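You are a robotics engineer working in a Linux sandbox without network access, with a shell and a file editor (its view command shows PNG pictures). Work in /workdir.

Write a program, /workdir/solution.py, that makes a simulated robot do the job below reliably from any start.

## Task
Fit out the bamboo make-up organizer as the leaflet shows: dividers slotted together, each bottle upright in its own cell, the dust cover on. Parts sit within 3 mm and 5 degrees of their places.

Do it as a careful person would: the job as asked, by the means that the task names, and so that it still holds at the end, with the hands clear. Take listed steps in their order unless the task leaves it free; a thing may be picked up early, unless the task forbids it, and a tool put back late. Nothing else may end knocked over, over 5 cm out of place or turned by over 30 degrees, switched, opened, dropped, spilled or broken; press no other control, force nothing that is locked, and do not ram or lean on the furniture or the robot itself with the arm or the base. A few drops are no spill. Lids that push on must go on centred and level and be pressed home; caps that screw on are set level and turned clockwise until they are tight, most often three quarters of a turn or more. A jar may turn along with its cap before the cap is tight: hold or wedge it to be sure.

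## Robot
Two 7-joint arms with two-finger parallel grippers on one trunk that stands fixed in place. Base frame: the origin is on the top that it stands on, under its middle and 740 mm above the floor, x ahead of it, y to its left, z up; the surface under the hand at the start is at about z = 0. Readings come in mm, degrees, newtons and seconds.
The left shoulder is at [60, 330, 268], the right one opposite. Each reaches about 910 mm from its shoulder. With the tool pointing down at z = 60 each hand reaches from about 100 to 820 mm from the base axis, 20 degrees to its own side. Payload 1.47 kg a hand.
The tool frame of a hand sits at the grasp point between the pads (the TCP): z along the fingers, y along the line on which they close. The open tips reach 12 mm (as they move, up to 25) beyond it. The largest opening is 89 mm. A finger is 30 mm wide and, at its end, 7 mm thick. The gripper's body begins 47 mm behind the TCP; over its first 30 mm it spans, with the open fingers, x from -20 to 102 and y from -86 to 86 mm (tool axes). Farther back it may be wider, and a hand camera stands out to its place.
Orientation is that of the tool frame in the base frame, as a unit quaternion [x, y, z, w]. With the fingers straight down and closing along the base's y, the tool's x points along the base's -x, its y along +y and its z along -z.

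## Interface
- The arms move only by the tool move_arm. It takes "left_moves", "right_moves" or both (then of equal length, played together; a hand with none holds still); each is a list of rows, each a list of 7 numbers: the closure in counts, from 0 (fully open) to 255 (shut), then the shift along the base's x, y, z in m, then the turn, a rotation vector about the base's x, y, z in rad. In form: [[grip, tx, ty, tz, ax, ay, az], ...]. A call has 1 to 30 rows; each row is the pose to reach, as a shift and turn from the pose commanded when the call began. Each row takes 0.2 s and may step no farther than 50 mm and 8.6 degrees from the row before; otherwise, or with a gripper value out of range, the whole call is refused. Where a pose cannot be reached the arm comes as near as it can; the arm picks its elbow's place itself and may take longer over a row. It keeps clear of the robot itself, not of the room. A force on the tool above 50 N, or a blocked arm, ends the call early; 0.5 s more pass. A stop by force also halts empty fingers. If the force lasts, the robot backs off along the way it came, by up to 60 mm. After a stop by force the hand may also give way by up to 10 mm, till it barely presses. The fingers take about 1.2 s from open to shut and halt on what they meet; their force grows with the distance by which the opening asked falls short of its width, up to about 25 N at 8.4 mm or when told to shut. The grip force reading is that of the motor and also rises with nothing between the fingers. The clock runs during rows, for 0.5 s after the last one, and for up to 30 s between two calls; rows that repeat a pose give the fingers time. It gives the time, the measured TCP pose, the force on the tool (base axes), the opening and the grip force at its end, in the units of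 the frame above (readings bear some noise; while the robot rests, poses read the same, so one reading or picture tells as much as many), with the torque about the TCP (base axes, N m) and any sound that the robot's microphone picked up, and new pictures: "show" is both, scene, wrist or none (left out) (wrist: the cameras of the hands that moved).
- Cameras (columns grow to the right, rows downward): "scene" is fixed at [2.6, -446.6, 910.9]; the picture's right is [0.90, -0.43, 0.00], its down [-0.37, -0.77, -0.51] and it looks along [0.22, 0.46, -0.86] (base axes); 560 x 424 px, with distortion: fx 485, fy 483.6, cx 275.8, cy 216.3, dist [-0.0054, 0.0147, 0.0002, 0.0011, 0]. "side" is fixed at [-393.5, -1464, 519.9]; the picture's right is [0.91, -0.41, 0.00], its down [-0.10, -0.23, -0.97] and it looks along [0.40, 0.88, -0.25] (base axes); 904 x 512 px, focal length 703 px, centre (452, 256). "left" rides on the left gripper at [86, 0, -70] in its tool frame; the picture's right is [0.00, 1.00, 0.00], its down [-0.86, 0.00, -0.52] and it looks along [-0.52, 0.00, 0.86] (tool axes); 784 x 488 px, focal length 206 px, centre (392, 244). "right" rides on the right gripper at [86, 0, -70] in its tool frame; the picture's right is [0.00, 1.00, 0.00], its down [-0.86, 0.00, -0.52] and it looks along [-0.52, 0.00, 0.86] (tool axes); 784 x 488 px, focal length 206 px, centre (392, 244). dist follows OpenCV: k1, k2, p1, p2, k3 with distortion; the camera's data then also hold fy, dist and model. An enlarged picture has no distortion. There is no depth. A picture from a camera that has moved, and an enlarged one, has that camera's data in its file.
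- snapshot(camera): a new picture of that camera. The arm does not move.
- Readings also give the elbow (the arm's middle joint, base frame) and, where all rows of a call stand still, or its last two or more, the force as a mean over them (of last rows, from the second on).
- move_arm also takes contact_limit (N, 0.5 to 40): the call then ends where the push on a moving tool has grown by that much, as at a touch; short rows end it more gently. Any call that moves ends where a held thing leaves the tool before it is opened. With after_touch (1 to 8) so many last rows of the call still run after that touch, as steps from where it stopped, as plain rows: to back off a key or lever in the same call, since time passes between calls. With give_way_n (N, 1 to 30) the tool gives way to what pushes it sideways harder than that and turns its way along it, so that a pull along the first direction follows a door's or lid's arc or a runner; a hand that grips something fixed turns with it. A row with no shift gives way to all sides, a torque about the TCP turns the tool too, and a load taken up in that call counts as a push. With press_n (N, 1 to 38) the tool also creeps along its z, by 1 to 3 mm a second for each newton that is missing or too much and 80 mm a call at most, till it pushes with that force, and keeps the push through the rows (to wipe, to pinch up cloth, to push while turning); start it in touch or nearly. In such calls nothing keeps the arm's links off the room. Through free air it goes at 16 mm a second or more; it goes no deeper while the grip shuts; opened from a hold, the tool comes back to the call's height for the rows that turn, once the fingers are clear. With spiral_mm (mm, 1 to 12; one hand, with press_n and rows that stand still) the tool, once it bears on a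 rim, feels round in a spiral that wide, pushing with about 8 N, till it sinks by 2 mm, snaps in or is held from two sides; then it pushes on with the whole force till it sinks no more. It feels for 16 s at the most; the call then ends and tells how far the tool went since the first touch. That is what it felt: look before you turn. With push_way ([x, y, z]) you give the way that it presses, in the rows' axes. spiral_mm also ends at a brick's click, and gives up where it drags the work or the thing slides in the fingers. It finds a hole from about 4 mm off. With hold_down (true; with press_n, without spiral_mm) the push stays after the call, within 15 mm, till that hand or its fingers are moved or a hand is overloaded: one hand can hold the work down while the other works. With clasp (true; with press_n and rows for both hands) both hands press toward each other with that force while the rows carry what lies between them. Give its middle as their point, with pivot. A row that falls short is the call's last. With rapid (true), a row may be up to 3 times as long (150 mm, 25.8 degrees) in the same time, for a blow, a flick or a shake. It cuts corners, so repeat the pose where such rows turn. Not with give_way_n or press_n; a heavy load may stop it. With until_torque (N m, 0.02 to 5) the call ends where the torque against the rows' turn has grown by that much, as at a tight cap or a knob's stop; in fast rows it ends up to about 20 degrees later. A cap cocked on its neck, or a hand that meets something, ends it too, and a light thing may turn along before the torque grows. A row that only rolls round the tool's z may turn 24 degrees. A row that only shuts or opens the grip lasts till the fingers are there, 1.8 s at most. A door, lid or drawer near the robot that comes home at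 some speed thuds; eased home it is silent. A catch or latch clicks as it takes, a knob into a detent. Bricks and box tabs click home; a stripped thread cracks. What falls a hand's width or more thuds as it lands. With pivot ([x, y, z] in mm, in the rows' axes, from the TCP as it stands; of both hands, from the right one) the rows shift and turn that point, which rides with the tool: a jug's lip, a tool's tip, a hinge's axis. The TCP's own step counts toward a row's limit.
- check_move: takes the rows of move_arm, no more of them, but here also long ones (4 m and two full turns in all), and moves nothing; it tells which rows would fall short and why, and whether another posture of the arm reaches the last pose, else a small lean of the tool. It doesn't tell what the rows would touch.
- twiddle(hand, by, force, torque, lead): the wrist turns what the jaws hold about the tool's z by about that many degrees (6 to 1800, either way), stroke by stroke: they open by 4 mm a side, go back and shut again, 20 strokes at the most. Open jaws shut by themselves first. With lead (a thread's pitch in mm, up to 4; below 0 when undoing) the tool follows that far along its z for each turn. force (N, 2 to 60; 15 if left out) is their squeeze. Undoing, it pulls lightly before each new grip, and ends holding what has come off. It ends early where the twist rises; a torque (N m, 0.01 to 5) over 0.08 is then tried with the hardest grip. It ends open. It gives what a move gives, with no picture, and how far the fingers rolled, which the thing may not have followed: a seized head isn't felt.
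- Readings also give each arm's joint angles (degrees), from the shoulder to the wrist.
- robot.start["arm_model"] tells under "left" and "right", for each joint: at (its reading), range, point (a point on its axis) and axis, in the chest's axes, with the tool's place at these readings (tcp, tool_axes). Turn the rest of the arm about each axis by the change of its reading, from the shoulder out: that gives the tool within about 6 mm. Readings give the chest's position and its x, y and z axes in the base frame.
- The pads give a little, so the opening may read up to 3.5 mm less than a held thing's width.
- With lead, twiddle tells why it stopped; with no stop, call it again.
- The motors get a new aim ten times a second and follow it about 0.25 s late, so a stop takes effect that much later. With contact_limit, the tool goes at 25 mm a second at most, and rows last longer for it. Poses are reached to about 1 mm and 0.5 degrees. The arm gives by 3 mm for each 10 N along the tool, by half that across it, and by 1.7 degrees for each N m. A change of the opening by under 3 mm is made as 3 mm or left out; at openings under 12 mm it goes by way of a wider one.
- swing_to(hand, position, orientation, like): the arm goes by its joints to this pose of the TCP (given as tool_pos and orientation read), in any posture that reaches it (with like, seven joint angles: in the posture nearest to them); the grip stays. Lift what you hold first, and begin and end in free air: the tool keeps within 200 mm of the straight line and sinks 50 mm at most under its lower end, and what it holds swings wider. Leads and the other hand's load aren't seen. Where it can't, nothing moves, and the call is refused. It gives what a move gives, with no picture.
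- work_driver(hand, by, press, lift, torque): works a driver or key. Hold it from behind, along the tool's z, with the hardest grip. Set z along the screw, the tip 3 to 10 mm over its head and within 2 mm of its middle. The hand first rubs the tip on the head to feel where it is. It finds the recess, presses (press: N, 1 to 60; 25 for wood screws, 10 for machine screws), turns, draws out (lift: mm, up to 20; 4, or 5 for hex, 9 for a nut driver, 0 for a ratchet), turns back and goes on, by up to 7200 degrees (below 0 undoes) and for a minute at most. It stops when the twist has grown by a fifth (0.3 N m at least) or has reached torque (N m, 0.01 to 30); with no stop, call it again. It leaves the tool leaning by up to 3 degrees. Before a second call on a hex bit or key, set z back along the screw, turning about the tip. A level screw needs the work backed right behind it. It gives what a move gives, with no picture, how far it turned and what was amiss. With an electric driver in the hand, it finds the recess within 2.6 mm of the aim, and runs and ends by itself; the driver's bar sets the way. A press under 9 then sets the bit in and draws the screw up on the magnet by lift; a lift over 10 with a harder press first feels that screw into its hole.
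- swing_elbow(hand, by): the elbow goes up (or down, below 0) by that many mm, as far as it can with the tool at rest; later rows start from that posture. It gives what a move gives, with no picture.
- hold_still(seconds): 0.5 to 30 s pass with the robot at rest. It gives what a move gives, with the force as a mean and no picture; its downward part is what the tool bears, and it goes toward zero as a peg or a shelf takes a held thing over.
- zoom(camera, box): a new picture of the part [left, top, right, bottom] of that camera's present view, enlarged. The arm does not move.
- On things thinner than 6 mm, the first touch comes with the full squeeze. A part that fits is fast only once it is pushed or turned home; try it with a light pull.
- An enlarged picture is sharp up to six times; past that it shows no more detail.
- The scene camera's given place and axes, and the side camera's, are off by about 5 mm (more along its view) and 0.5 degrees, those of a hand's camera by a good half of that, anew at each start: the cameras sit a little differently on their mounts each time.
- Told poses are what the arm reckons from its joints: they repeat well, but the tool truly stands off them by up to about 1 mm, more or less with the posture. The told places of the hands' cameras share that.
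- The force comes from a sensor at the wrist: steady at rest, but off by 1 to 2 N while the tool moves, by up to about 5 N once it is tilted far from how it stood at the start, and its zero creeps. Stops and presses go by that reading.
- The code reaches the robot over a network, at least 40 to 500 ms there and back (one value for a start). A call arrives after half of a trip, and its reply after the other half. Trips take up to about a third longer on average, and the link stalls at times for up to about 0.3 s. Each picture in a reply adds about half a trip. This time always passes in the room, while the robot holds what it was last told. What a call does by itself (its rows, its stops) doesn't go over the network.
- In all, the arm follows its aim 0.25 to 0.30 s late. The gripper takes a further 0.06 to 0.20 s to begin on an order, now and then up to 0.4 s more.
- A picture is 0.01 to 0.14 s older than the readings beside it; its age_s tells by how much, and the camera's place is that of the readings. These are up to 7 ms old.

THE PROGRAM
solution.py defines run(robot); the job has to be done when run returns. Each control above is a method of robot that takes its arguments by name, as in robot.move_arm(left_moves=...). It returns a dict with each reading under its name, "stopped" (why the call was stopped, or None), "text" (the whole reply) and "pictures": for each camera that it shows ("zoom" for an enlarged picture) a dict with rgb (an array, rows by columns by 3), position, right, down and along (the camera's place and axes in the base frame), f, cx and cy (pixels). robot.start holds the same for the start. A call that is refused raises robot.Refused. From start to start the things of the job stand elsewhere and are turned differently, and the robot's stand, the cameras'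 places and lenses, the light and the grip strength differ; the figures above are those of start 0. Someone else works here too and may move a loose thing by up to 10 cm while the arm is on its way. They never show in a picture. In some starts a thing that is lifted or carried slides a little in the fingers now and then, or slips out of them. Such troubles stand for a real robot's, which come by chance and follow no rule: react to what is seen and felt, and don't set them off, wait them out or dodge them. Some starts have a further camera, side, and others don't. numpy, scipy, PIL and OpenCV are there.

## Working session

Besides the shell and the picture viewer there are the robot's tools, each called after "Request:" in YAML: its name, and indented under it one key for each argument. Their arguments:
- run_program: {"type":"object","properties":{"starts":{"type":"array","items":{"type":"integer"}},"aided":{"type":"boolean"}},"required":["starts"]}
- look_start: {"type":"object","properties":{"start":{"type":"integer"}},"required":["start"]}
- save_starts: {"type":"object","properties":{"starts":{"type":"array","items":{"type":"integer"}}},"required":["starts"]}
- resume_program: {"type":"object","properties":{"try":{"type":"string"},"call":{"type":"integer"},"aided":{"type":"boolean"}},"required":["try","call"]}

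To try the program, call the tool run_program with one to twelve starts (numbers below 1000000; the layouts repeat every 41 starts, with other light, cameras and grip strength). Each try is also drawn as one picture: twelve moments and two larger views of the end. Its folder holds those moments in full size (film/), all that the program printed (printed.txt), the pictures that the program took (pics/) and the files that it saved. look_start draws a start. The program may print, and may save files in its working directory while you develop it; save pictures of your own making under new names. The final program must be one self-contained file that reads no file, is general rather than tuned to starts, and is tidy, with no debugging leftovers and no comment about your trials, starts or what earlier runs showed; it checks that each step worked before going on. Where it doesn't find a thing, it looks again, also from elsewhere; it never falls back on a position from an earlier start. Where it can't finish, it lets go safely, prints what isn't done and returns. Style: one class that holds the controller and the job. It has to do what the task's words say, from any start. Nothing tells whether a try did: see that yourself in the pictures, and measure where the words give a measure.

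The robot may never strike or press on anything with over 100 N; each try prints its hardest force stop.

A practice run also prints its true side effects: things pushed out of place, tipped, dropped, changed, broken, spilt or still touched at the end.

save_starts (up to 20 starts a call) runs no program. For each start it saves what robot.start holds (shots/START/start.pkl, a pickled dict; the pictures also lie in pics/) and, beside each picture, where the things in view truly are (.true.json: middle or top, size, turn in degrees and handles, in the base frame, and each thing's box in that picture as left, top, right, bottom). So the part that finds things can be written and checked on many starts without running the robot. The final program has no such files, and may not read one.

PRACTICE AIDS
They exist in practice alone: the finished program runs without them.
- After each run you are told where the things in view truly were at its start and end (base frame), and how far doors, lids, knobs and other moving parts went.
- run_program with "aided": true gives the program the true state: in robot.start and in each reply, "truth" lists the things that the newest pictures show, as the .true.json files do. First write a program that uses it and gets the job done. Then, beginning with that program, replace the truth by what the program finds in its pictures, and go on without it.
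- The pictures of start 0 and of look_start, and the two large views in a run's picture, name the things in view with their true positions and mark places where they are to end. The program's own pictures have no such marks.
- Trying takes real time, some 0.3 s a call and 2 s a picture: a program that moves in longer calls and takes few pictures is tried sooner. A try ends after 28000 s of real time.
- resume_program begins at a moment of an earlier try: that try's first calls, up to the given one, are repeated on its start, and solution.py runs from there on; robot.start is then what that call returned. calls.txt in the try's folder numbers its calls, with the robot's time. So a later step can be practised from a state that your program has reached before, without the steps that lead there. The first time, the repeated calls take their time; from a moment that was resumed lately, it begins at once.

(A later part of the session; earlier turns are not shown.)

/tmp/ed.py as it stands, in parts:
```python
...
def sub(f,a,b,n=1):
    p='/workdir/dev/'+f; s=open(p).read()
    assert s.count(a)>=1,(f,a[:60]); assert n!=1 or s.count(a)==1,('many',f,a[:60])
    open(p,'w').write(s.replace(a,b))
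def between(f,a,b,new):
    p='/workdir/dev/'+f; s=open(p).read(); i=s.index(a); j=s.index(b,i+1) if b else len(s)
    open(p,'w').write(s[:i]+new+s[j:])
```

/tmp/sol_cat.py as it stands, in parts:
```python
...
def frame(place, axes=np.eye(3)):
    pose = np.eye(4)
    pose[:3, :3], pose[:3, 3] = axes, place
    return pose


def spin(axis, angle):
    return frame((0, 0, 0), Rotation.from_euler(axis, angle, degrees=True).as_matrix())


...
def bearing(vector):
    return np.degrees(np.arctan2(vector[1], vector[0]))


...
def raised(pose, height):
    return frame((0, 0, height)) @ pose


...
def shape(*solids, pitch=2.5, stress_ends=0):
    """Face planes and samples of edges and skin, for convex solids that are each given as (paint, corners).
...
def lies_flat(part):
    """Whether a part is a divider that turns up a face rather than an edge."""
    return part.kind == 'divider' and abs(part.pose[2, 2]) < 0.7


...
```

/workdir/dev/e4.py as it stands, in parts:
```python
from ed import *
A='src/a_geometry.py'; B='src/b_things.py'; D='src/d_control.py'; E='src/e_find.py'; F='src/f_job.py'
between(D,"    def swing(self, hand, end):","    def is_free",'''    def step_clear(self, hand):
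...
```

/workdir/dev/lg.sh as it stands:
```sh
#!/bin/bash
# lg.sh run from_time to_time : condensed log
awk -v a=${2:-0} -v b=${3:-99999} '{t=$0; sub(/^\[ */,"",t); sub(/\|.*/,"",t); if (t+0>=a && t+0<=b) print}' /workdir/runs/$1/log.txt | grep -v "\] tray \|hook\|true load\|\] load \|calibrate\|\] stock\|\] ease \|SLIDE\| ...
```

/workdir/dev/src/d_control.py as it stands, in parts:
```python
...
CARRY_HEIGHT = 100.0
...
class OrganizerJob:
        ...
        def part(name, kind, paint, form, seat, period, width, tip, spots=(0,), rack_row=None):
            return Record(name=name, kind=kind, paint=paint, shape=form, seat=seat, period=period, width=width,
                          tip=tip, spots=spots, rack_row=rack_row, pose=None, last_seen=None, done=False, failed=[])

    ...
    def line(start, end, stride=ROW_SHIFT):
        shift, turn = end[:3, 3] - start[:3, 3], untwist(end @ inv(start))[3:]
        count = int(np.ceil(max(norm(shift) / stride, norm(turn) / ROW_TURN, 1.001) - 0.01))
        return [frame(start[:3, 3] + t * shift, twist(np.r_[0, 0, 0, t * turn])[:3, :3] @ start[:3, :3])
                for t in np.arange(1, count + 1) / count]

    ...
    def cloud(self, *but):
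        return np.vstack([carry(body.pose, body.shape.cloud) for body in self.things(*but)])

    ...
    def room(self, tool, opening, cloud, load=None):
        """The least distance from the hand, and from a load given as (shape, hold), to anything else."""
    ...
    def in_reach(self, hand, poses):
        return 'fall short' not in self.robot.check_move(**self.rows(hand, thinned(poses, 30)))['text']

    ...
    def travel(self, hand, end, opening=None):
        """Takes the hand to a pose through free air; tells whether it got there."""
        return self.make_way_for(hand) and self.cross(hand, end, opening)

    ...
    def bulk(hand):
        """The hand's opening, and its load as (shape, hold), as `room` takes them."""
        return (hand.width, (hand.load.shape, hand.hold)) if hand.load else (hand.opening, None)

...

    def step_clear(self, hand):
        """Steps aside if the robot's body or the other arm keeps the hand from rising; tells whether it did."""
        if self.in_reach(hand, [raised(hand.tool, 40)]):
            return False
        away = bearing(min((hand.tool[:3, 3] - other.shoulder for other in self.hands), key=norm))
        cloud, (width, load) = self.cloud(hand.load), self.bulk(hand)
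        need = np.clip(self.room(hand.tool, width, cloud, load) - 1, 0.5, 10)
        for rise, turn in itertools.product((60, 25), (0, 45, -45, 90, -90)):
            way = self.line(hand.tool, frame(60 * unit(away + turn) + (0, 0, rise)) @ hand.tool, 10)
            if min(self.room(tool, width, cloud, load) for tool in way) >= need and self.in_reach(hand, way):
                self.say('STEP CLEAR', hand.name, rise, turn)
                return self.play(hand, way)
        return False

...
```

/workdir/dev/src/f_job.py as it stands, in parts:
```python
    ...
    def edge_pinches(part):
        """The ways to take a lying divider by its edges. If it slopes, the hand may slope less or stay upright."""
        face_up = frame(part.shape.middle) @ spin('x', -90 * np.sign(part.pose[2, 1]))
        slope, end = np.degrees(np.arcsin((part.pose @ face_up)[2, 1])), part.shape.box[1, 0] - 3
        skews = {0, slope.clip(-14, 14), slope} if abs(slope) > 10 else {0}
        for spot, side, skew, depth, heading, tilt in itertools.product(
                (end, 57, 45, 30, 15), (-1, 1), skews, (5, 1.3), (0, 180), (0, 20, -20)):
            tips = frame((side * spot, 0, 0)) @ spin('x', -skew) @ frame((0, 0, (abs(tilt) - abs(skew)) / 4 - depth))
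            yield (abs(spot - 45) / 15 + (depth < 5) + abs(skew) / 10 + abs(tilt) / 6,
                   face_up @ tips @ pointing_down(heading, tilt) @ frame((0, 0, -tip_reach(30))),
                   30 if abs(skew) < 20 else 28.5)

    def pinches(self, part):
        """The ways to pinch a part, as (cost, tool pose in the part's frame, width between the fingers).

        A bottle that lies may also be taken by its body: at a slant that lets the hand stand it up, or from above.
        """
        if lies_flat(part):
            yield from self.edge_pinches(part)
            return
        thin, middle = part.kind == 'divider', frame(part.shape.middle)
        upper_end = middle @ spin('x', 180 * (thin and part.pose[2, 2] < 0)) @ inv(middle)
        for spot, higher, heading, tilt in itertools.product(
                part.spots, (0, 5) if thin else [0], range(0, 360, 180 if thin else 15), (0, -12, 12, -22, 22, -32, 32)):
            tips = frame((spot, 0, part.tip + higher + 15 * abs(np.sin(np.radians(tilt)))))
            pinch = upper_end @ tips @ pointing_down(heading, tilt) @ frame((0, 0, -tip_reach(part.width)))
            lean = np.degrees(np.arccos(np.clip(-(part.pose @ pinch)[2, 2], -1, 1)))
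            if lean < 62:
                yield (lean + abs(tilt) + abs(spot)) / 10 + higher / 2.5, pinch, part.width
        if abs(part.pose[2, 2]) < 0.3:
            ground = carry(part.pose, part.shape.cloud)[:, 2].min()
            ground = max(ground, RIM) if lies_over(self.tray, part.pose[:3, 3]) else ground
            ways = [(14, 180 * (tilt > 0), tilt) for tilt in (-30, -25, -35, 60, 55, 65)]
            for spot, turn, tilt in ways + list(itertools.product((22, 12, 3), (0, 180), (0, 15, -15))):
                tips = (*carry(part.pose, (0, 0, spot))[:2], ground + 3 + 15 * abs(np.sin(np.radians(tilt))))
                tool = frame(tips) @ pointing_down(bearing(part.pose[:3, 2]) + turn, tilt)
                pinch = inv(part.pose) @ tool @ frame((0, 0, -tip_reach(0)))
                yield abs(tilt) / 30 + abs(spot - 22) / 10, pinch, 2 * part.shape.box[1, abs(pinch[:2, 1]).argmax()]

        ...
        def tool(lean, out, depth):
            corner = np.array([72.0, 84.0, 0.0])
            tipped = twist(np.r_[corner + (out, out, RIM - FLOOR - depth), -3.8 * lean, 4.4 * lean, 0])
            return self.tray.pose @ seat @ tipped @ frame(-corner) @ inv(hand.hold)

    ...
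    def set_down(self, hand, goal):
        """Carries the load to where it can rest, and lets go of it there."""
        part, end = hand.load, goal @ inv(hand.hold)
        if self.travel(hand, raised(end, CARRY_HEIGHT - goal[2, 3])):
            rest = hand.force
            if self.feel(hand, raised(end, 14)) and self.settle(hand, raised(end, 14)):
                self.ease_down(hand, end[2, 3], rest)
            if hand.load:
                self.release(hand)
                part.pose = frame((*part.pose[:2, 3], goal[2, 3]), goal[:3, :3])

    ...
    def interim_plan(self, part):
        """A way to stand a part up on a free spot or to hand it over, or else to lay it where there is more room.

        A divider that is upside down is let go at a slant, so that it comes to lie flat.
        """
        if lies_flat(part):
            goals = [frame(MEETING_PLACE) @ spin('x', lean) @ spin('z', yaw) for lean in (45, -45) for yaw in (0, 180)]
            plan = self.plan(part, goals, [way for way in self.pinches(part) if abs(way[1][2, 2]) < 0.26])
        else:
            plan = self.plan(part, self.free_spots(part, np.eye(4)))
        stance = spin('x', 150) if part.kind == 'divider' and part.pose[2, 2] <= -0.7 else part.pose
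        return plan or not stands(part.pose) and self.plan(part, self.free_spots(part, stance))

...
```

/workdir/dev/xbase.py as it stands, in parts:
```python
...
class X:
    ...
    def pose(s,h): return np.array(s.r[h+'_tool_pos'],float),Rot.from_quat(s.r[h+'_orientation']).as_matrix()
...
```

```bash
cd /workdir/dev && cat > /tmp/e8.py <<'E'
from ed import *
between('src/d_control.py',"    def step_clear(self, hand):","        need = np.clip",'''    def step_clear(self, hand):
        """Steps aside if the hand cannot rise freely from where it is; tells whether it did."""
        cloud, (width, load) = self.cloud(hand.load), self.bulk(hand)
        if self.room(raised(hand.tool, 100), width, cloud, load) > 15 and self.in_reach(hand, [raised(hand.tool, 40)]):
            return False
        away = bearing(min((hand.tool[:3, 3] - other.shoulder for other in self.hands), key=norm))
''')
sub('src/f_job.py',"""        if lies_flat(part):
            yield from self.edge_pinches(part)
            return
        thin, middle = part.kind == 'divider', frame(part.shape.middle)
""","""        thin, middle = part.kind == 'divider', frame(part.shape.middle)
        if thin and abs(part.pose[2, 2]) < 0.9:
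            yield from self.edge_pinches(part)
        if lies_flat(part):
            return
""")
sub('src/f_job.py','''"""The ways to take a lying divider by its edges. If it slopes, the hand may slope less or stay upright."""''',
'''"""The ways to take a lying divider by its edges.

        If it slopes, the hand may slope less or stay upright; closing on a steep one stands it on its edge.
        """''')
sub('src/f_job.py',"""            tips = frame((side * spot, 0, 0)) @ spin('x', -skew) @ frame((0, 0, (abs(tilt) - abs(skew)) / 4 - depth))
""","""            sunk = depth + (min(abs(skew), 40) - abs(tilt)) / 4
            tips = frame((side * spot, 0, 0)) @ spin('x', -skew) @ frame((0, 0, -sunk))
""")
sub('src/f_job.py',"if abs(way[1][2, 2]) < 0.26])","if abs(way[1][1, 2]) > 0.96])")
sub('src/f_job.py',"part.pose[2, 2] <= -0.7 else part.pose","part.pose[2, 2] < -0.9 else part.pose")
sub('src/f_job.py',"""        if self.travel(hand, raised(end, CARRY_HEIGHT - goal[2, 3])):
            rest""","""        if self.travel(hand, raised(end, CARRY_HEIGHT - goal[2, 3])) and self.in_reach(hand, self.line(hand.tool, end)):
            rest""")
E
PYTHONPATH=. python3 /tmp/e8.py; sed -n '/def edge_pinches/,/def hover/p' src/f_job.py; python3 mkresume.py 041_start114 85 3 && cd .. && python3 dev/build.py dev/inj6.py
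```

```text
    def edge_pinches(part):
        """The ways to take a lying divider by its edges.

        If it slopes, the hand may slope less or stay upright; closing on a steep one stands it on its edge.
        """
        face_up = frame(part.shape.middle) @ spin('x', -90 * np.sign(part.pose[2, 1]))
        slope, end = np.degrees(np.arcsin((part.pose @ face_up)[2, 1])), part.shape.box[1, 0] - 3
        skews = {0, slope.clip(-14, 14), slope} if abs(slope) > 10 else {0}
        for spot, side, skew, depth, heading, tilt in itertools.product(
                (end, 57, 45, 30, 15), (-1, 1), skews, (5, 1.3), (0, 180), (0, 20, -20)):
            sunk = depth + (min(abs(skew), 40) - abs(tilt)) / 4
            tips = frame((side * spot, 0, 0)) @ spin('x', -skew) @ frame((0, 0, -sunk))
            yield (abs(spot - 45) / 15 + (depth < 5) + abs(skew) / 10 + abs(tilt) / 6,
                   face_up @ tips @ pointing_down(heading, tilt) @ frame((0, 0, -tip_reach(30))),
                   30 if abs(skew) < 20 else 28.5)

    def pinches(self, part):
        """The ways to pinch a part, as (cost, tool pose in the part's frame, width between the fingers).

        A bottle that lies may also be taken by its body: at a slant that lets the hand stand it up, or from above.
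        """
        thin, middle = part.kind == 'divider', frame(part.shape.middle)
        if thin and abs(part.pose[2, 2]) < 0.9:
            yield from self.edge_pinches(part)
        if lies_flat(part):
            return
        upper_end = middle @ spin('x', 180 * (thin and part.pose[2, 2] < 0)) @ inv(middle)
        for spot, higher, heading, tilt in itertools.product(
                part.spots, (0, 5) if thin else [0], range(0, 360, 180 if thin else 15), (0, -12, 12, -22, 22, -32, 32)):
            tips = frame((spot, 0, part.tip + higher + 15 * abs(np.sin(np.radians(tilt)))))
            pinch = upper_end @ tips @ pointing_down(heading, tilt) @ frame((0, 0, -tip_reach(part.width)))
            lean = np.degrees(np.arccos(np.clip(-(part.pose @ pinch)[2, 2], -1, 1)))
            if lean < 62:
                yield (lean + abs(tilt) + abs(spot)) / 10 + higher / 2.5, pinch, part.width
        if abs(part.pose[2, 2]) < 0.3:
            ground = carry(part.pose, part.shape.cloud)[:, 2].min()
            ground = max(ground, RIM) if lies_over(self.tray, part.pose[:3, 3]) else ground
            ways = [(14, 180 * (tilt > 0), tilt) for tilt in (-30, -25, -35, 60, 55, 65)]
            for spot, turn, tilt in ways + list(itertools.product((22, 12, 3), (0, 180), (0, 15, -15))):
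                tips = (*carry(part.pose, (0, 0, spot))[:2], ground + 3 + 15 * abs(np.sin(np.radians(tilt))))
                tool = frame(tips) @ pointing_down(bearing(part.pose[:3, 2]) + turn, tilt)
                pinch = inv(part.pose) @ tool @ frame((0, 0, -tip_reach(0)))
                yield abs(tilt) / 30 + abs(spot - 22) / 10, pinch, 2 * part.shape.box[1, abs(pinch[:2, 1]).argmax()]

    @staticmethod
    def hover(tool, part):
1982 lines
```

Request:
resume_program:
  try: "041_start114"
  call: 552
  aided: true

```text
start 114: the program ran to its end; ended at 1560 s after 261 calls; force stops 0; side effects: none; picture: runs/042_start114/film.png
truly, at the start (base frame, mm): bamboo organizer middle [349.0, 105.0, 19.0], turned -75.0 degrees; long brown divider middle [181.0, 327.0, 23.0], turned -70.0 degrees; short cream divider middle [256.0, 355.0, 23.0], turned -70.0 degrees; long brown divider middle [218.0, 341.0, 23.0], turned -70.0 degrees; short cream divider middle [293.0, 369.0, 23.0], turned -70.0 degrees; brown foundation bottle middle [356.0, -316.0, 37.0], turned 124.0 degrees; beige foundation bottle middle [202.0, 98.0, 37.0], turned 94.0 degrees; cream foundation bottle middle [402.0, -106.0, 37.0], turned -19.0 degrees; purple nail lacquer bottle middle [430.0, -283.0, 35.0], turned -124.0 degrees; red nail lacquer bottle middle [132.0, -81.0, 35.0], turned 124.0 degrees; pink nail lacquer bottle middle [243.0, -253.0, 35.0], turned -177.0 degrees; green serum bottle middle [367.0, -41.0, 39.0], turned -164.0 degrees; orange serum bottle middle [293.0, -72.0, 39.0], turned 83.0 degrees; blue serum bottle middle [222.0, -96.0, 39.0], turned -41.0 degrees; clear dust cover middle [477.0, 342.0, 55.0], turned -8.0 degrees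; divider holder middle [237.0, 348.0, 9.0], turned -70.0 degrees
truly, at the end (base frame, mm): bamboo organizer middle [348.0, 106.0, 19.0], turned -75.0 degrees; long brown divider middle [352.0, 92.0, 23.0], turned 15.0 degrees; short cream divider middle [323.0, 99.0, 23.0], turned -75.0 degrees; long brown divider middle [340.0, 135.0, 23.0], turned 15.0 degrees; short cream divider middle [374.0, 112.0, 23.0], turned -75.0 degrees; brown foundation bottle middle [356.0, -316.0, 37.0], turned 124.0 degrees; beige foundation bottle middle [202.0, 98.0, 37.0], turned 94.0 degrees; cream foundation bottle middle [402.0, -106.0, 37.0], turned -19.0 degrees; purple nail lacquer bottle middle [430.0, -283.0, 35.0], turned -124.0 degrees; red nail lacquer bottle middle [132.0, -81.0, 35.0], turned 124.0 degrees; pink nail lacquer bottle middle [243.0, -253.0, 35.0], turned -177.0 degrees; green serum bottle middle [367.0, -41.0, 39.0], turned -164.0 degrees; orange serum bottle middle [293.0, -72.0, 39.0], turned 83.0 degrees; blue serum bottle middle [222.0, -96.0, 39.0], turned -41.0 degrees; clear dust cover middle [477.0, 342.0, 55.0], turned -8.0 degrees
[1122|c27|v3] NOT PICKED short divider 2
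[1180|c49|v8] SLIDE short divider 2 [-1.26 -0.09  0.6 ] tilt 167 yaw -0.45
[1189|c55|v10] SLIDE short divider 2 [-1.31 -0.21  0.69] tilt 180 yaw 0.36
[1194|c59|v12] SLIDE short divider 2 [-0.77  0.04  0.04] tilt 180 yaw 0.20
[1223|c84|v12] EASE left 15.3 27.6:1.3,1.0,2.0 25.6:1.6,-0.3,0.4 15.3:0.4,0.1,1.8 15.3:-1.
[1223|c84|v12] NOT PLACED True None 23.25
END done 4 events 9 worst 484.1 mm 78 deg; bad: 10 cpu 273 MB 213
```

```bash
cd /workdir && ls dev dev/src && wc -l dev/src/* && ls runs | tail -20
```

```text
dev:
build.py
c1.py
c10.py
c11.py
c12.py
c13.py
c14.py
c15.py
c16.py
c2.py
c20.py
c21.py
c22.py
c23.py
c24.py
c25.py
c26.py
c27.py
c28.py
c29.py
c3.py
c30.py
c31.py
c32.py
c33.py
c34.py
c35.py
c36.py
c4.py
c5.py
c6.py
c7.py
c8.py
c9.py
debug.py
e1.py
e2.py
e3.py
e4.py
e5.py
ed.py
final_033.py
g1.py
g2.py
g3.py
g4.py
geo.py
inj.py
inj2.py
inj3.py
inj4.py
inj5.py
inj6.py
lg.sh
lint.py
load.py
mkresume.py
mont.py
pics.py
s1.py
seg.sh
show.py
src
src_015
src_020
src_023
src_026
src_027
src_030
src_032
src_037
stats.py
truth.pkl
x1.py
x2.py
x3.py
x4.py
x5.py
xbase.py

dev/src:
a_geometry.py
b_things.py
c_vision.py
d_control.py
e_find.py
f_job.py
  192 dev/src/a_geometry.py
  123 dev/src/b_things.py
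  340 dev/src/c_vision.py
  323 dev/src/d_control.py
  340 dev/src/e_find.py
  468 dev/src/f_job.py
 1786 total
036_start304
037_start107
037_start108
037_start109
037_start110
037_start111
037_start112
038_start107
038_start108
038_start111
038_start112
039_start108
040_start108
041_start113
041_start114
041_start116
041_start119
041_start121
041_start135
042_start114
```

```bash
cd /workdir && W=170 dev/lg.sh 042_start114 900 1400 | head -120
```

```text
[1052|c9|v1] study 0.87 2
[1052|c9|v1] true study [ 0.12 0.22 -0.76] yaw 0.38 tilt 138 138.39
[1085|c13|v1] plan short divider 2 left spot -61.50 tilt 0.02 rolls -93.80 -32.63 room 5.44 4.57
[1104|c16|v2] recheck short divider 2 0.80 [ 0.02 0.09 -0.07]
[1116|c24|v3] recheck short divider 2 0.78 [ 0. 0.02 -0.01]
[1119|c25|v3] grip 4.80 [ 8. -18. -42. 172. -30. 24. -74.]
[1119|c25|v3] not gripped None
[1122|c27|v3] NOT PICKED short divider 2
[1128|c33|v5] study 0.69 2
[1128|c33|v5] true study [-0.74 -4.01 -0.38] yaw 179.53 tilt 180 13.11
[1160|c36|v5] plan short divider 2 left spot -8.00 tilt -0.44 rolls 99.17 -41.23 room 6.92 4.11
[1165|c39|v6] recheck short divider 2 0.58 [-0. -0.16 0.01]
[1178|c47|v7] recheck short divider 2 0.57 [-0. -0.12 0.05]
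[1180|c48|v7] grip 4.80 [-25. -8. 15. 161. 8. 40. 94.]
[1223|c84|v12] EASE left 15.3 27.6:1.3,1,2 25.6:1.6,-0.3,0.4 15.3:0.4,0.1,1.8 15.3:-1.1,1.4,5.6 15.3:-0.1,-0.1,4.6 15.3:0.5,-0.8,2.7 15.3:-0.1,0.2,3.2 15.3:0,0.2,3.3
[1223|c84|v12] NOT PLACED True None 23.25
[1225|c85|v12] PUT BACK short divider 2
[1264|c113|v14] study 0.83 2
[1264|c113|v14] true study [-0.25 0.32 -0.17] yaw -0.43 tilt 90 86.57
[1296|c116|v14] plan short divider 2 left spot -61.50 tilt 0.00 rolls -93.57 35.59 room 3.36 100.00
[1300|c119|v15] recheck short divider 2 0.87 [-0. 0.01 0. ]
[1308|c123|v16] recheck short divider 2 0.85 [-0. 0.01 0. ]
[1310|c124|v16] grip 0.00 [ 12. -14. -42. 168. -21. 28. -79.]
[1310|c124|v16] LOSE short divider 2 [332.18 384.02 2.27] [310, 375, 2], 'yaw': -65, 'tilt': 90, z: [0, 5]}
[1310|c124|v16] not gripped None
[1319|c129|v17] find short divider 2 0.88 [322.34 380.79 2.17 53.17 -33.94 -58.79]
[1330|c135|v19] study 0.84 2
[1330|c135|v19] true study [ 0.68 0.18 -0.68] yaw 0.09 tilt 90 88.33
[1362|c138|v19] plan short divider 2 left spot -61.50 tilt 0.12 rolls -89.61 35.59 room 3.58 100.00
[1366|c141|v20] recheck short divider 2 0.88 [ 0.02 0. -0. ]
[1379|c149|v21] recheck short divider 2 0.87 [-0.01 -0.01 0. ]
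[1381|c150|v21] grip 30.00 [ 5. -17. -37. 172. -24. 25. -74.]
[1381|c151|v22] true lying [310, 375, 3] [309.21 375.39 3.56] tilt 90 88.64
```

```bash
cd /workdir && cat dev/src/e_find.py
```

```text
    # ------------------------------------------------------------ finding things

    def find_leaflet(self, views):
        facing = [level(*(620 * unit(angle))[:2], angle - 90 + yaw)
                  for angle in (-30, -10, 10, 30) for yaw in range(-60, 61, 5)]
        score, pose = max((search(SHEET, [pose @ spin('z', yaw) for yaw in (-2, 0, 2)], views, [], disc(18, 6), 6)[0]
                           for _, pose in search(SHEET, facing, views, [], disc(150, 15), 15)[:5]), key=first_of)
        sheet = Record(shape=SHEET, pose=pose)
        fit(sheet, views, [], (20, 20, 0, 0, 0, 5), 8)
        self.leaflet.pose = sheet.pose if score > 0.6 else None
        return score > 0.6

    def survey(self):
        """Pictures of the whole work area from above."""
        views = []
        for hand in self.hands:
            for x, y, heading in ((330, 330, 0), (330, 450, 135), (270, 300, 90), (240, 0, -90), (200, 130, -140)):
                tool = frame((x, y * hand.side, 320)) @ pointing_down(heading * hand.side)
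                if self.is_free(tool) and self.travel(hand, tool, OPEN):
                    views.append(self.look(hand))
        return views

    @staticmethod
    def match(form, guesses, views, others, span, step):
        """The best of the poses guessed for a thing that rests on something level, as (rating, pose)."""
        views = best_views(views, carry(guesses[0], form.middle), others) or views[-1:]
        return best_fit(form, guesses, views, others, disc(span, step), step, ON_TABLE)

    def spot(self, form, guesses, views, others, span, step):
        """The best match of a shape among groups of guessed poses, as (rating, pose)."""
        return best_apart(form, [self.match(form, group, views, others, span, step) for group in guesses], others)

    def at_patches(self, paint, height, radius, stances, views, others):
        """For each of the likeliest patches of a paint, the poses of a thing there in all of the stances."""
        return [[level(*place) @ stance for stance in stances]
                for place in colour_spots(paint, height, radius, views, others, self.table, 5 if radius < 30 else 4)]

    def contents(self):
        return [part for part in self.parts if part.pose is not None and lies_over(self.tray, part.pose[:3, 3])
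                and not any(hand.load is part for hand in self.hands)]

    def move_tray(self, pose):
        for part in self.contents():
            part.pose = pose @ inv(self.tray.pose) @ part.pose
        self.tray.pose = pose

    def find_tray(self, views):
        """Finds the tray; if it was seen before, it is taken to have turned by less than a right angle."""
        others = self.things(self.tray, *self.contents())
        guesses = self.at_patches('wood', 30, 70, [spin('z', yaw) for yaw in range(0, 180, 6)], views, others)
        score, pose = self.spot(TRAY, guesses, views, others, 30, 5)
        if score < FOUND:
            return False
        if self.tray.pose is not None and abs(wrap(yaw_of(pose) - yaw_of(self.tray.pose))) > 90:
            pose = pose @ spin('z', 180)
        self.move_tray(pose)
        return True

    def calibrate(self, hand, earlier):
        """Learns how the camera sits on the hand by looking at the tray from all round; gives those views."""
        views, others = [], self.things(self.tray)
        for height, rolls in ((215, (-115, -95, -75)), (160, (-40, -20, -60)), (215, (40, 60, 20)),
                              (160, (115, 95, 75))):
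            if self.look_down_at(hand, self.tray.pose[:2, 3], height, rolls):
                views.append(self.look(hand, self.tray))
        far = best_views([view for view in earlier if view.mount is hand.mount], self.tray.pose[:3, 3], others)
        if len(views) >= 3:
            share = fit_mount(self.tray, views + far, others, hand.mount)
            self.say('calibrate', hand.name, len(views), len(far), share, untwist(hand.mount.pose))
            if share > 0.85:
                return views
        hand.mount.pose = np.eye(4)
        return None

    def racked(self):
        return [part for part in self.parts if part.rack_row is not None]

    def put_at(self, part, pose):
        """Notes where a part is; for a racked one the pose is its holder's."""
        if part.rack_row is None:
            part.pose = pose
            return
        self.holder.pose = pose
        for divider in self.racked():
            divider.pose = pose @ frame((0, divider.rack_row, FLOOR))

    def of_kind(self, kind):
        return [part for part in self.parts if part.kind == kind]

    def landed(self, pose):
        """The pose, given as on the table, raised onto the tray or the holder if it lies over one."""
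        place = pose[:3, 3]
        if lies_over(self.tray, place):
            return raised(pose, FLOOR if stands(pose) else RIM)
        return raised(pose, (FLOOR if abs(pose[2, 2]) > 0.3 else RACK_POSTS) * lies_over(self.holder, place))

    def spot_on_tray(self, part, views, others):
        """The best match of a bottle that has fallen onto the tray, where it may rest at any slant."""
        form, tray, middle = part.shape, self.tray.pose, frame(part.shape.middle)
        guesses = [tray @ level(0, 0, yaw, z) for yaw in range(0, part.period or 1, 30) for z in (FLOOR, RIM)]
        guesses += [tray @ frame((0, 0, 52)) @ spin('ZYZ', turn) @ inv(middle)
                    for turn in block(range(0, 360, 30), (30, 58, 88), range(0, part.period or 1, 90))]
        all_over = block(range(-78, 79, 6), range(-90, 91, 6), [0]) @ tray[:3, :3].T
        rough = search(form, guesses, views, others, all_over, 6)
        turns = block((-12, 0, 12), (-12, 0, 12), (-25, 0, 25) if part.period else [0])
        shifts = block(range(-6, 7, 3), range(-6, 7, 3), range(-12, 21, 4))
        found = [best_fit(form, [pose @ middle @ spin('XYZ', turn) @ inv(middle) for turn in turns], views, others,
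                          shifts, 3, (4, 4, 4, 8, 8, 8)) for _, pose in rough[:10]]
        return best_apart(form, found, others)

    def spot_fallen(self, part, views, others):
        """The best match of a part that has moved or fallen, where it was lost or elsewhere, standing or lying.

        The table comes first. Glare may hide a lying foundation's shade, and the tray's many edges may mimic a part.
        """
        thin = part.kind == 'divider'
        falls = {'divider': ((90, 0), (60, 0), (120, 0)), 'serum': ((90, 0),)}.get(part.kind, ((90, 0), (0, 90)))
        stances = [np.eye(4)] + [grounded(part.shape, spin('xy', fall)) for fall in falls]
        guesses = [[level(*part.last_seen[:2, 3], yaw_of(part.last_seen))]]
        for stance in stances:
            turns = [spin('z', yaw) @ stance for yaw in range(0, 360, 6 if thin else 15)]
            for paint, height in [(part.paint, 20)] if stands(stance) else [(part.paint, 10), ('any', 0)]:
                guesses += self.at_patches(paint, height, 35 if thin else 18, turns, views, others)[:2]
        found = [self.spot(part.shape, [[self.landed(pose) for pose in group]], views, others,
                           *((32, 4) if thin else (27, 3))) for group in guesses]
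        glare = 0.08 * (part.kind == 'foundation')
        on_table = max(((score + glare * (not stands(pose)), pose) for score, pose in found
                        if not any(lies_over(body, pose[:3, 3], 11) for body in (self.tray, self.leaflet))),
                       key=first_of, default=(0, None))
        if on_table[0] >= FOUND:
            return on_table
        score, pose = max(found, key=first_of) if thin else self.spot_on_tray(part, views, others)
        return score - 0.15, pose

    def spot_cover(self, part, views, others):
        """The best match of the cover, by its knob. It stands free of all else, unless it was lost at the tray."""
        at_tray = part.last_seen is not None and lies_over(self.tray, part.last_seen[:3, 3], 100)
        taken = KDTree(self.cloud(part)[:, :2])
        guesses = [[self.landed(pose)] for pose, in self.at_patches('wood', 104, 12, [np.eye(4)], views, others)
                   if at_tray or taken.query(pose[:2, 3])[0] > 55]
        score, pose = self.spot(KNOB, guesses, views, others, 12, 2)
        _, pose = self.match(COVER, [pose @ spin('z', yaw) for yaw in range(0, 180, 2)], views, others, 2, 2)
        return score, pose

    def find(self, part, views):
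        """Looks for a part all over the views, and tells whether it is there.

        At first any foundation that is not yet accounted for will do, as their shades lie close together.
        """
        others = self.things(part)
        if part.rack_row is not None:
            middle = np.mean([p.rack_row for p in self.racked() if p.paint == part.paint])
            stances = [spin('z', yaw) @ frame((0, -middle, 0)) for yaw in range(0, 360, 6)]
            guesses = self.at_patches(part.paint, 30, 45, stances, views, others)
            score, pose = self.spot(rack_shape(self.racked()), guesses, views, others, 35, 5)
        elif part.kind == 'cover':
            score, pose = self.spot_cover(part, views, others)
        elif part.last_seen is not None:
            score, pose = self.spot_fallen(part, views, others)
        else:
            stances = [spin('z', yaw) for yaw in range(0, part.period or 1, 20)]
            alike = self.of_kind(part.kind) if part.kind == 'foundation' else [part]
            score, pose = max((self.spot(like.shape, self.at_patches(like.paint, 25, 18, stances, views, others),
                                         views, others, 12, 3) for like in alike), key=first_of)
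        self.say('find', part.name, score, untwist(pose))
        if score >= FOUND:
            self.put_at(part, pose)
        return score >= FOUND

    def look_around(self, seek, last_seen=None):
        """Takes ever more pictures, first near the pose last seen, till `seek` finds what it wants in them."""
        views, place = [], np.zeros(2) if last_seen is None else last_seen[:2, 3]
        hands = self.hands_for(place)
        stops = [(hand, place, 260, rolls) for hand in hands if last_seen is not None
                 for rolls in ((0, 40, -40, 80), (90, -90, 110, -110))]
        stops += [(hand, np.array([x, y * hand.side]), 300, (0, 60, -60, 110, -110))
                  for hand in hands for x, y in itertools.product((60, 260, 460), (130, 420))]
        for stop in stops:
            if self.look_down_at(*stop):
                views.append(self.look(stop[0]))
                if seek(views[-2:]):
                    return True
        return seek(views)

    def lose(self, part):
        """Forgets where a part is, and with a racked one where its rack is."""
        for lost in [part] if part.rack_row is None else self.racked() + [self.holder]:
            lost.last_seen, lost.pose, lost.done = lost.pose, None, False

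    def locate(self, views=()):
        """Finds all the parts whose place is not known; those of clearest colour first."""
        order = sorted(self.parts, key=lambda part: part.paint in ('beige', 'brown', 'cream', 'wood'))
        for part in order if views else ():
            if part.pose is None:
                self.find(part, views)
        for part in order:
            if part.pose is None and not self.look_around(lambda more: self.find(part, more), part.last_seen):
                raise RuntimeError(f'the {part.name} was not found')

    def close_views(self, body, asides, height):
        """Views of a thing from over points that lie so far to its side, where a hand can get there."""
        views = []
        for aside in asides:
            place = carry(body.pose, body.shape.middle)[:2] + aside * unit(yaw_of(body.pose) + 90)[:2]
            for hand in self.hands_for(place):
                if self.look_down_at(hand, place, height, (0, 50, -50, 100, -100)):
                    views.append(self.look(hand, body))
                    break
        return views

    @staticmethod
    def spot_divider(part, views, others):
        """The best match of a loose divider in views of its faces.

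        It may stand or lie, askew or not, which its outline shows; its notches then show which way round it is.
        """
        form, middle = part.shape, frame(part.shape.middle)
        start = level(*carry(part.pose, form.middle)[:2], yaw_of(part.pose))
        axes = start[:3, :3]
        shifts, found = block(range(-12, 13, 4), range(-21, 22, 3), range(0, 43, 3)) @ axes.T, []
        for roll in range(0, 180, 30):
            guesses = [start @ grounded(form, spin('ZYX', turn))
                       for turn in block(range(-6, 7, 3), range(-28, 29, 4), [roll])]
            _, pose = best_fit(form, guesses, views, others, shifts, 3, (4, 4, 4, 10, 4, 4), axes)
            guesses = [pose @ middle @ spin('x', more) @ inv(middle) for more in range(-15, 16, 5)]
            found.append(best_fit(form, guesses, views, others, block([0], range(-4, 5), range(-4, 5)) @ axes.T, 1,
                                  (2, 2, 2, 4, 2, 2), axes))
        _, pose = best_apart(form, found, others)
        flips = [np.eye(4)] + [spin(axis, 180) for axis in 'xyz']
        shifts = block(range(-18, 19), (-1, 0, 1), (-1, 0, 1)) @ pose[:3, :3].T
        return max((best_fit(form, [pose @ middle @ flip @ inv(middle)], views, others, shifts, 1,
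                             (2, 2, 2, 4, 2, 2), axes) for flip in flips), key=first_of)

    def study(self, part, surroundings, spot):
        """Measures a part that may rest askew from two sides; tells whether it is there."""
        views = self.close_views(surroundings, (85, -85), 150)
        score, pose = spot(part, views, self.things(part)) if views else (0, None)
        self.say('study', score, len(views))
        if score > FOUND:
            part.pose = pose
        return score > FOUND

    def inspect(self, part):
        """Confirms a part from close by, seeking it anew if it is not where it was."""
        for _ in range(4):
            self.locate()
            upright = part.pose[2, 2] > 0.99 and part.pose[2, 3] < FLOOR + 4
            if part.kind == 'divider' and part.rack_row is None:
                there = self.study(part, part, self.spot_divider)
            elif part.kind in COLOURS and lies_over(self.tray, part.pose[:3, 3]) and not upright:
                there = self.study(part, self.tray, self.spot_on_tray)
            else:
                there = any(self.recheck(part, view) for view in self.close_views(part, [0], 200))
            if there:
                return
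            self.lose(part)
        raise RuntimeError(f'the {part.name} could not be seen closely')

    def paleness(self, part):
        """How pale a foundation's shade is, judged by its richest pixels, which are free of glare."""
        self.inspect(part)
        view = self.latest_view
        points, paints = skin_in_sight(view, part, self.things(part))
        shoulder = carry(part.pose, block(range(-7, 8, 2), [*range(-15, -10), *range(11, 16)], [50]))
        points = np.vstack([points[paints == part.paint], shoulder[in_sight(view, shoulder, [], part)]])
        tone = np.array(tones(view, project(view, points)[0]))
        hue, saturation, light = np.median(tone[:, tone[1] >= np.percentile(tone[1], 60)], axis=1)
        self.say('tone', hue, saturation, light)
        return hue + (light - saturation) / 2

    def sort_foundations(self):
        """Tells the foundations apart by their order in paleness, which no colour cast upsets."""
        seen = [(self.paleness(part), part.pose) for part in self.of_kind('foundation')]
        for part, (_, pose) in zip(self.of_kind('foundation'), sorted(seen, key=first_of, reverse=True)):
            part.pose = pose

    def take_stock(self):
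        """Finds everything, and calibrates both cameras on the way."""
        views = [self.view_from(hand, self.robot.start['pictures'][hand.name]) for hand in self.hands]
        while not self.find_leaflet(views):
            if len(views) > 4:
                raise RuntimeError('the leaflet was not found, so the free room is unknown')
            for hand in self.hands:
                self.slide(hand, raised(hand.tool, 70))
                views.append(self.view_from(hand, self.robot.snapshot(camera=hand.name)['pictures'][hand.name]))
        for hand in self.hands:
            self.slide(hand, raised(hand.tool, max(320 - hand.tool[2, 3], 0)))
        views += self.survey()
        self.table = table_outline(views)
        if not (self.find_tray(views) or self.look_around(self.find_tray)):
            raise RuntimeError('the tray was not found')
        for hand in self.hands[::-1]:
            close = self.calibrate(hand, views) or (self.look_around(self.find_tray, self.tray.pose)
                                                    and self.calibrate(hand, []))
            if not close:
                raise RuntimeError(f'the {hand.name} camera could not be calibrated')
            views += close
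        ways = [self.tray.pose, self.tray.pose @ spin('z', 180)]
        self.tray.pose = max(ways, key=lambda pose: rating(Record(shape=RIBS, pose=pose), close, [self.tray]))
        self.locate(views)
        self.sort_foundations()

    def recheck_tray(self, hand):
        """Refines the tray's pose from a close view; tells whether it is still there."""
        view, others = self.look(hand, self.tray, margin=8), self.things(self.tray)
        seen = Record(shape=TRAY, pose=self.match(TRAY, [self.tray.pose], [view], others, 3, 1.5)[1])
        share = fit(seen, [view], others, ON_TABLE, 1)
        self.say('tray', share, untwist(inv(self.tray.pose) @ seen.pose)[[0, 1, 5]])
        if share > 0.65:
            self.move_tray(seen.pose)
        return share > 0.65

    def recheck(self, part, view):
        """Refines the pose of a part at rest from a close view; tells whether it is still there.

        A loose divider is seen edge-on here, which does not show where it is along its length.
        """
        if part.rack_row is not None:
            form, body, others = rack_shape(self.racked()), self.holder, self.things(self.holder, *self.racked())
        else:
            form, body, others = part.shape, part, self.things(part)
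        yaws = {'cover': range(-6, 7, 2), 'divider': (-3, 0, 3)}.get(part.kind, (-12, 0, 12))
        guesses = [frame(body.pose[:3, 3], (spin('z', yaw) @ body.pose)[:3, :3]) for yaw in yaws]
        loose = part.kind == 'divider' and body is part
        if loose:
            axes = spin('z', yaw_of(part.pose))[:3, :3]
            score, pose = best_fit(form, guesses, [view], others, block([0], range(-3, 4), [0]) @ axes.T, 1,
                                   (0, 2, 0, 0, 0, 2), axes)
        else:
            score, pose = self.match(form, guesses, [view], others, 9, 1.5)
            if score < FOUND:
                score, pose = max((score + 0.1, pose), self.match(form, guesses, [view], others, 45, 3), key=first_of)
        if part.kind in ('foundation', 'lacquer') and stands(pose):
            askew = self.match(form, [pose @ spin('z', yaw) for yaw in range(30, 151, 15)], [view], others, 3, 1.5)
            score, pose = askew if askew[0] > score + 0.03 else (score, pose)
        self.say('recheck', part.name, score, untwist(inv(body.pose) @ pose)[[0, 1, 5]])
        there = score >= (0.35 if loose else 0.45)
        if there:
            self.put_at(part, pose)
        return there
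```

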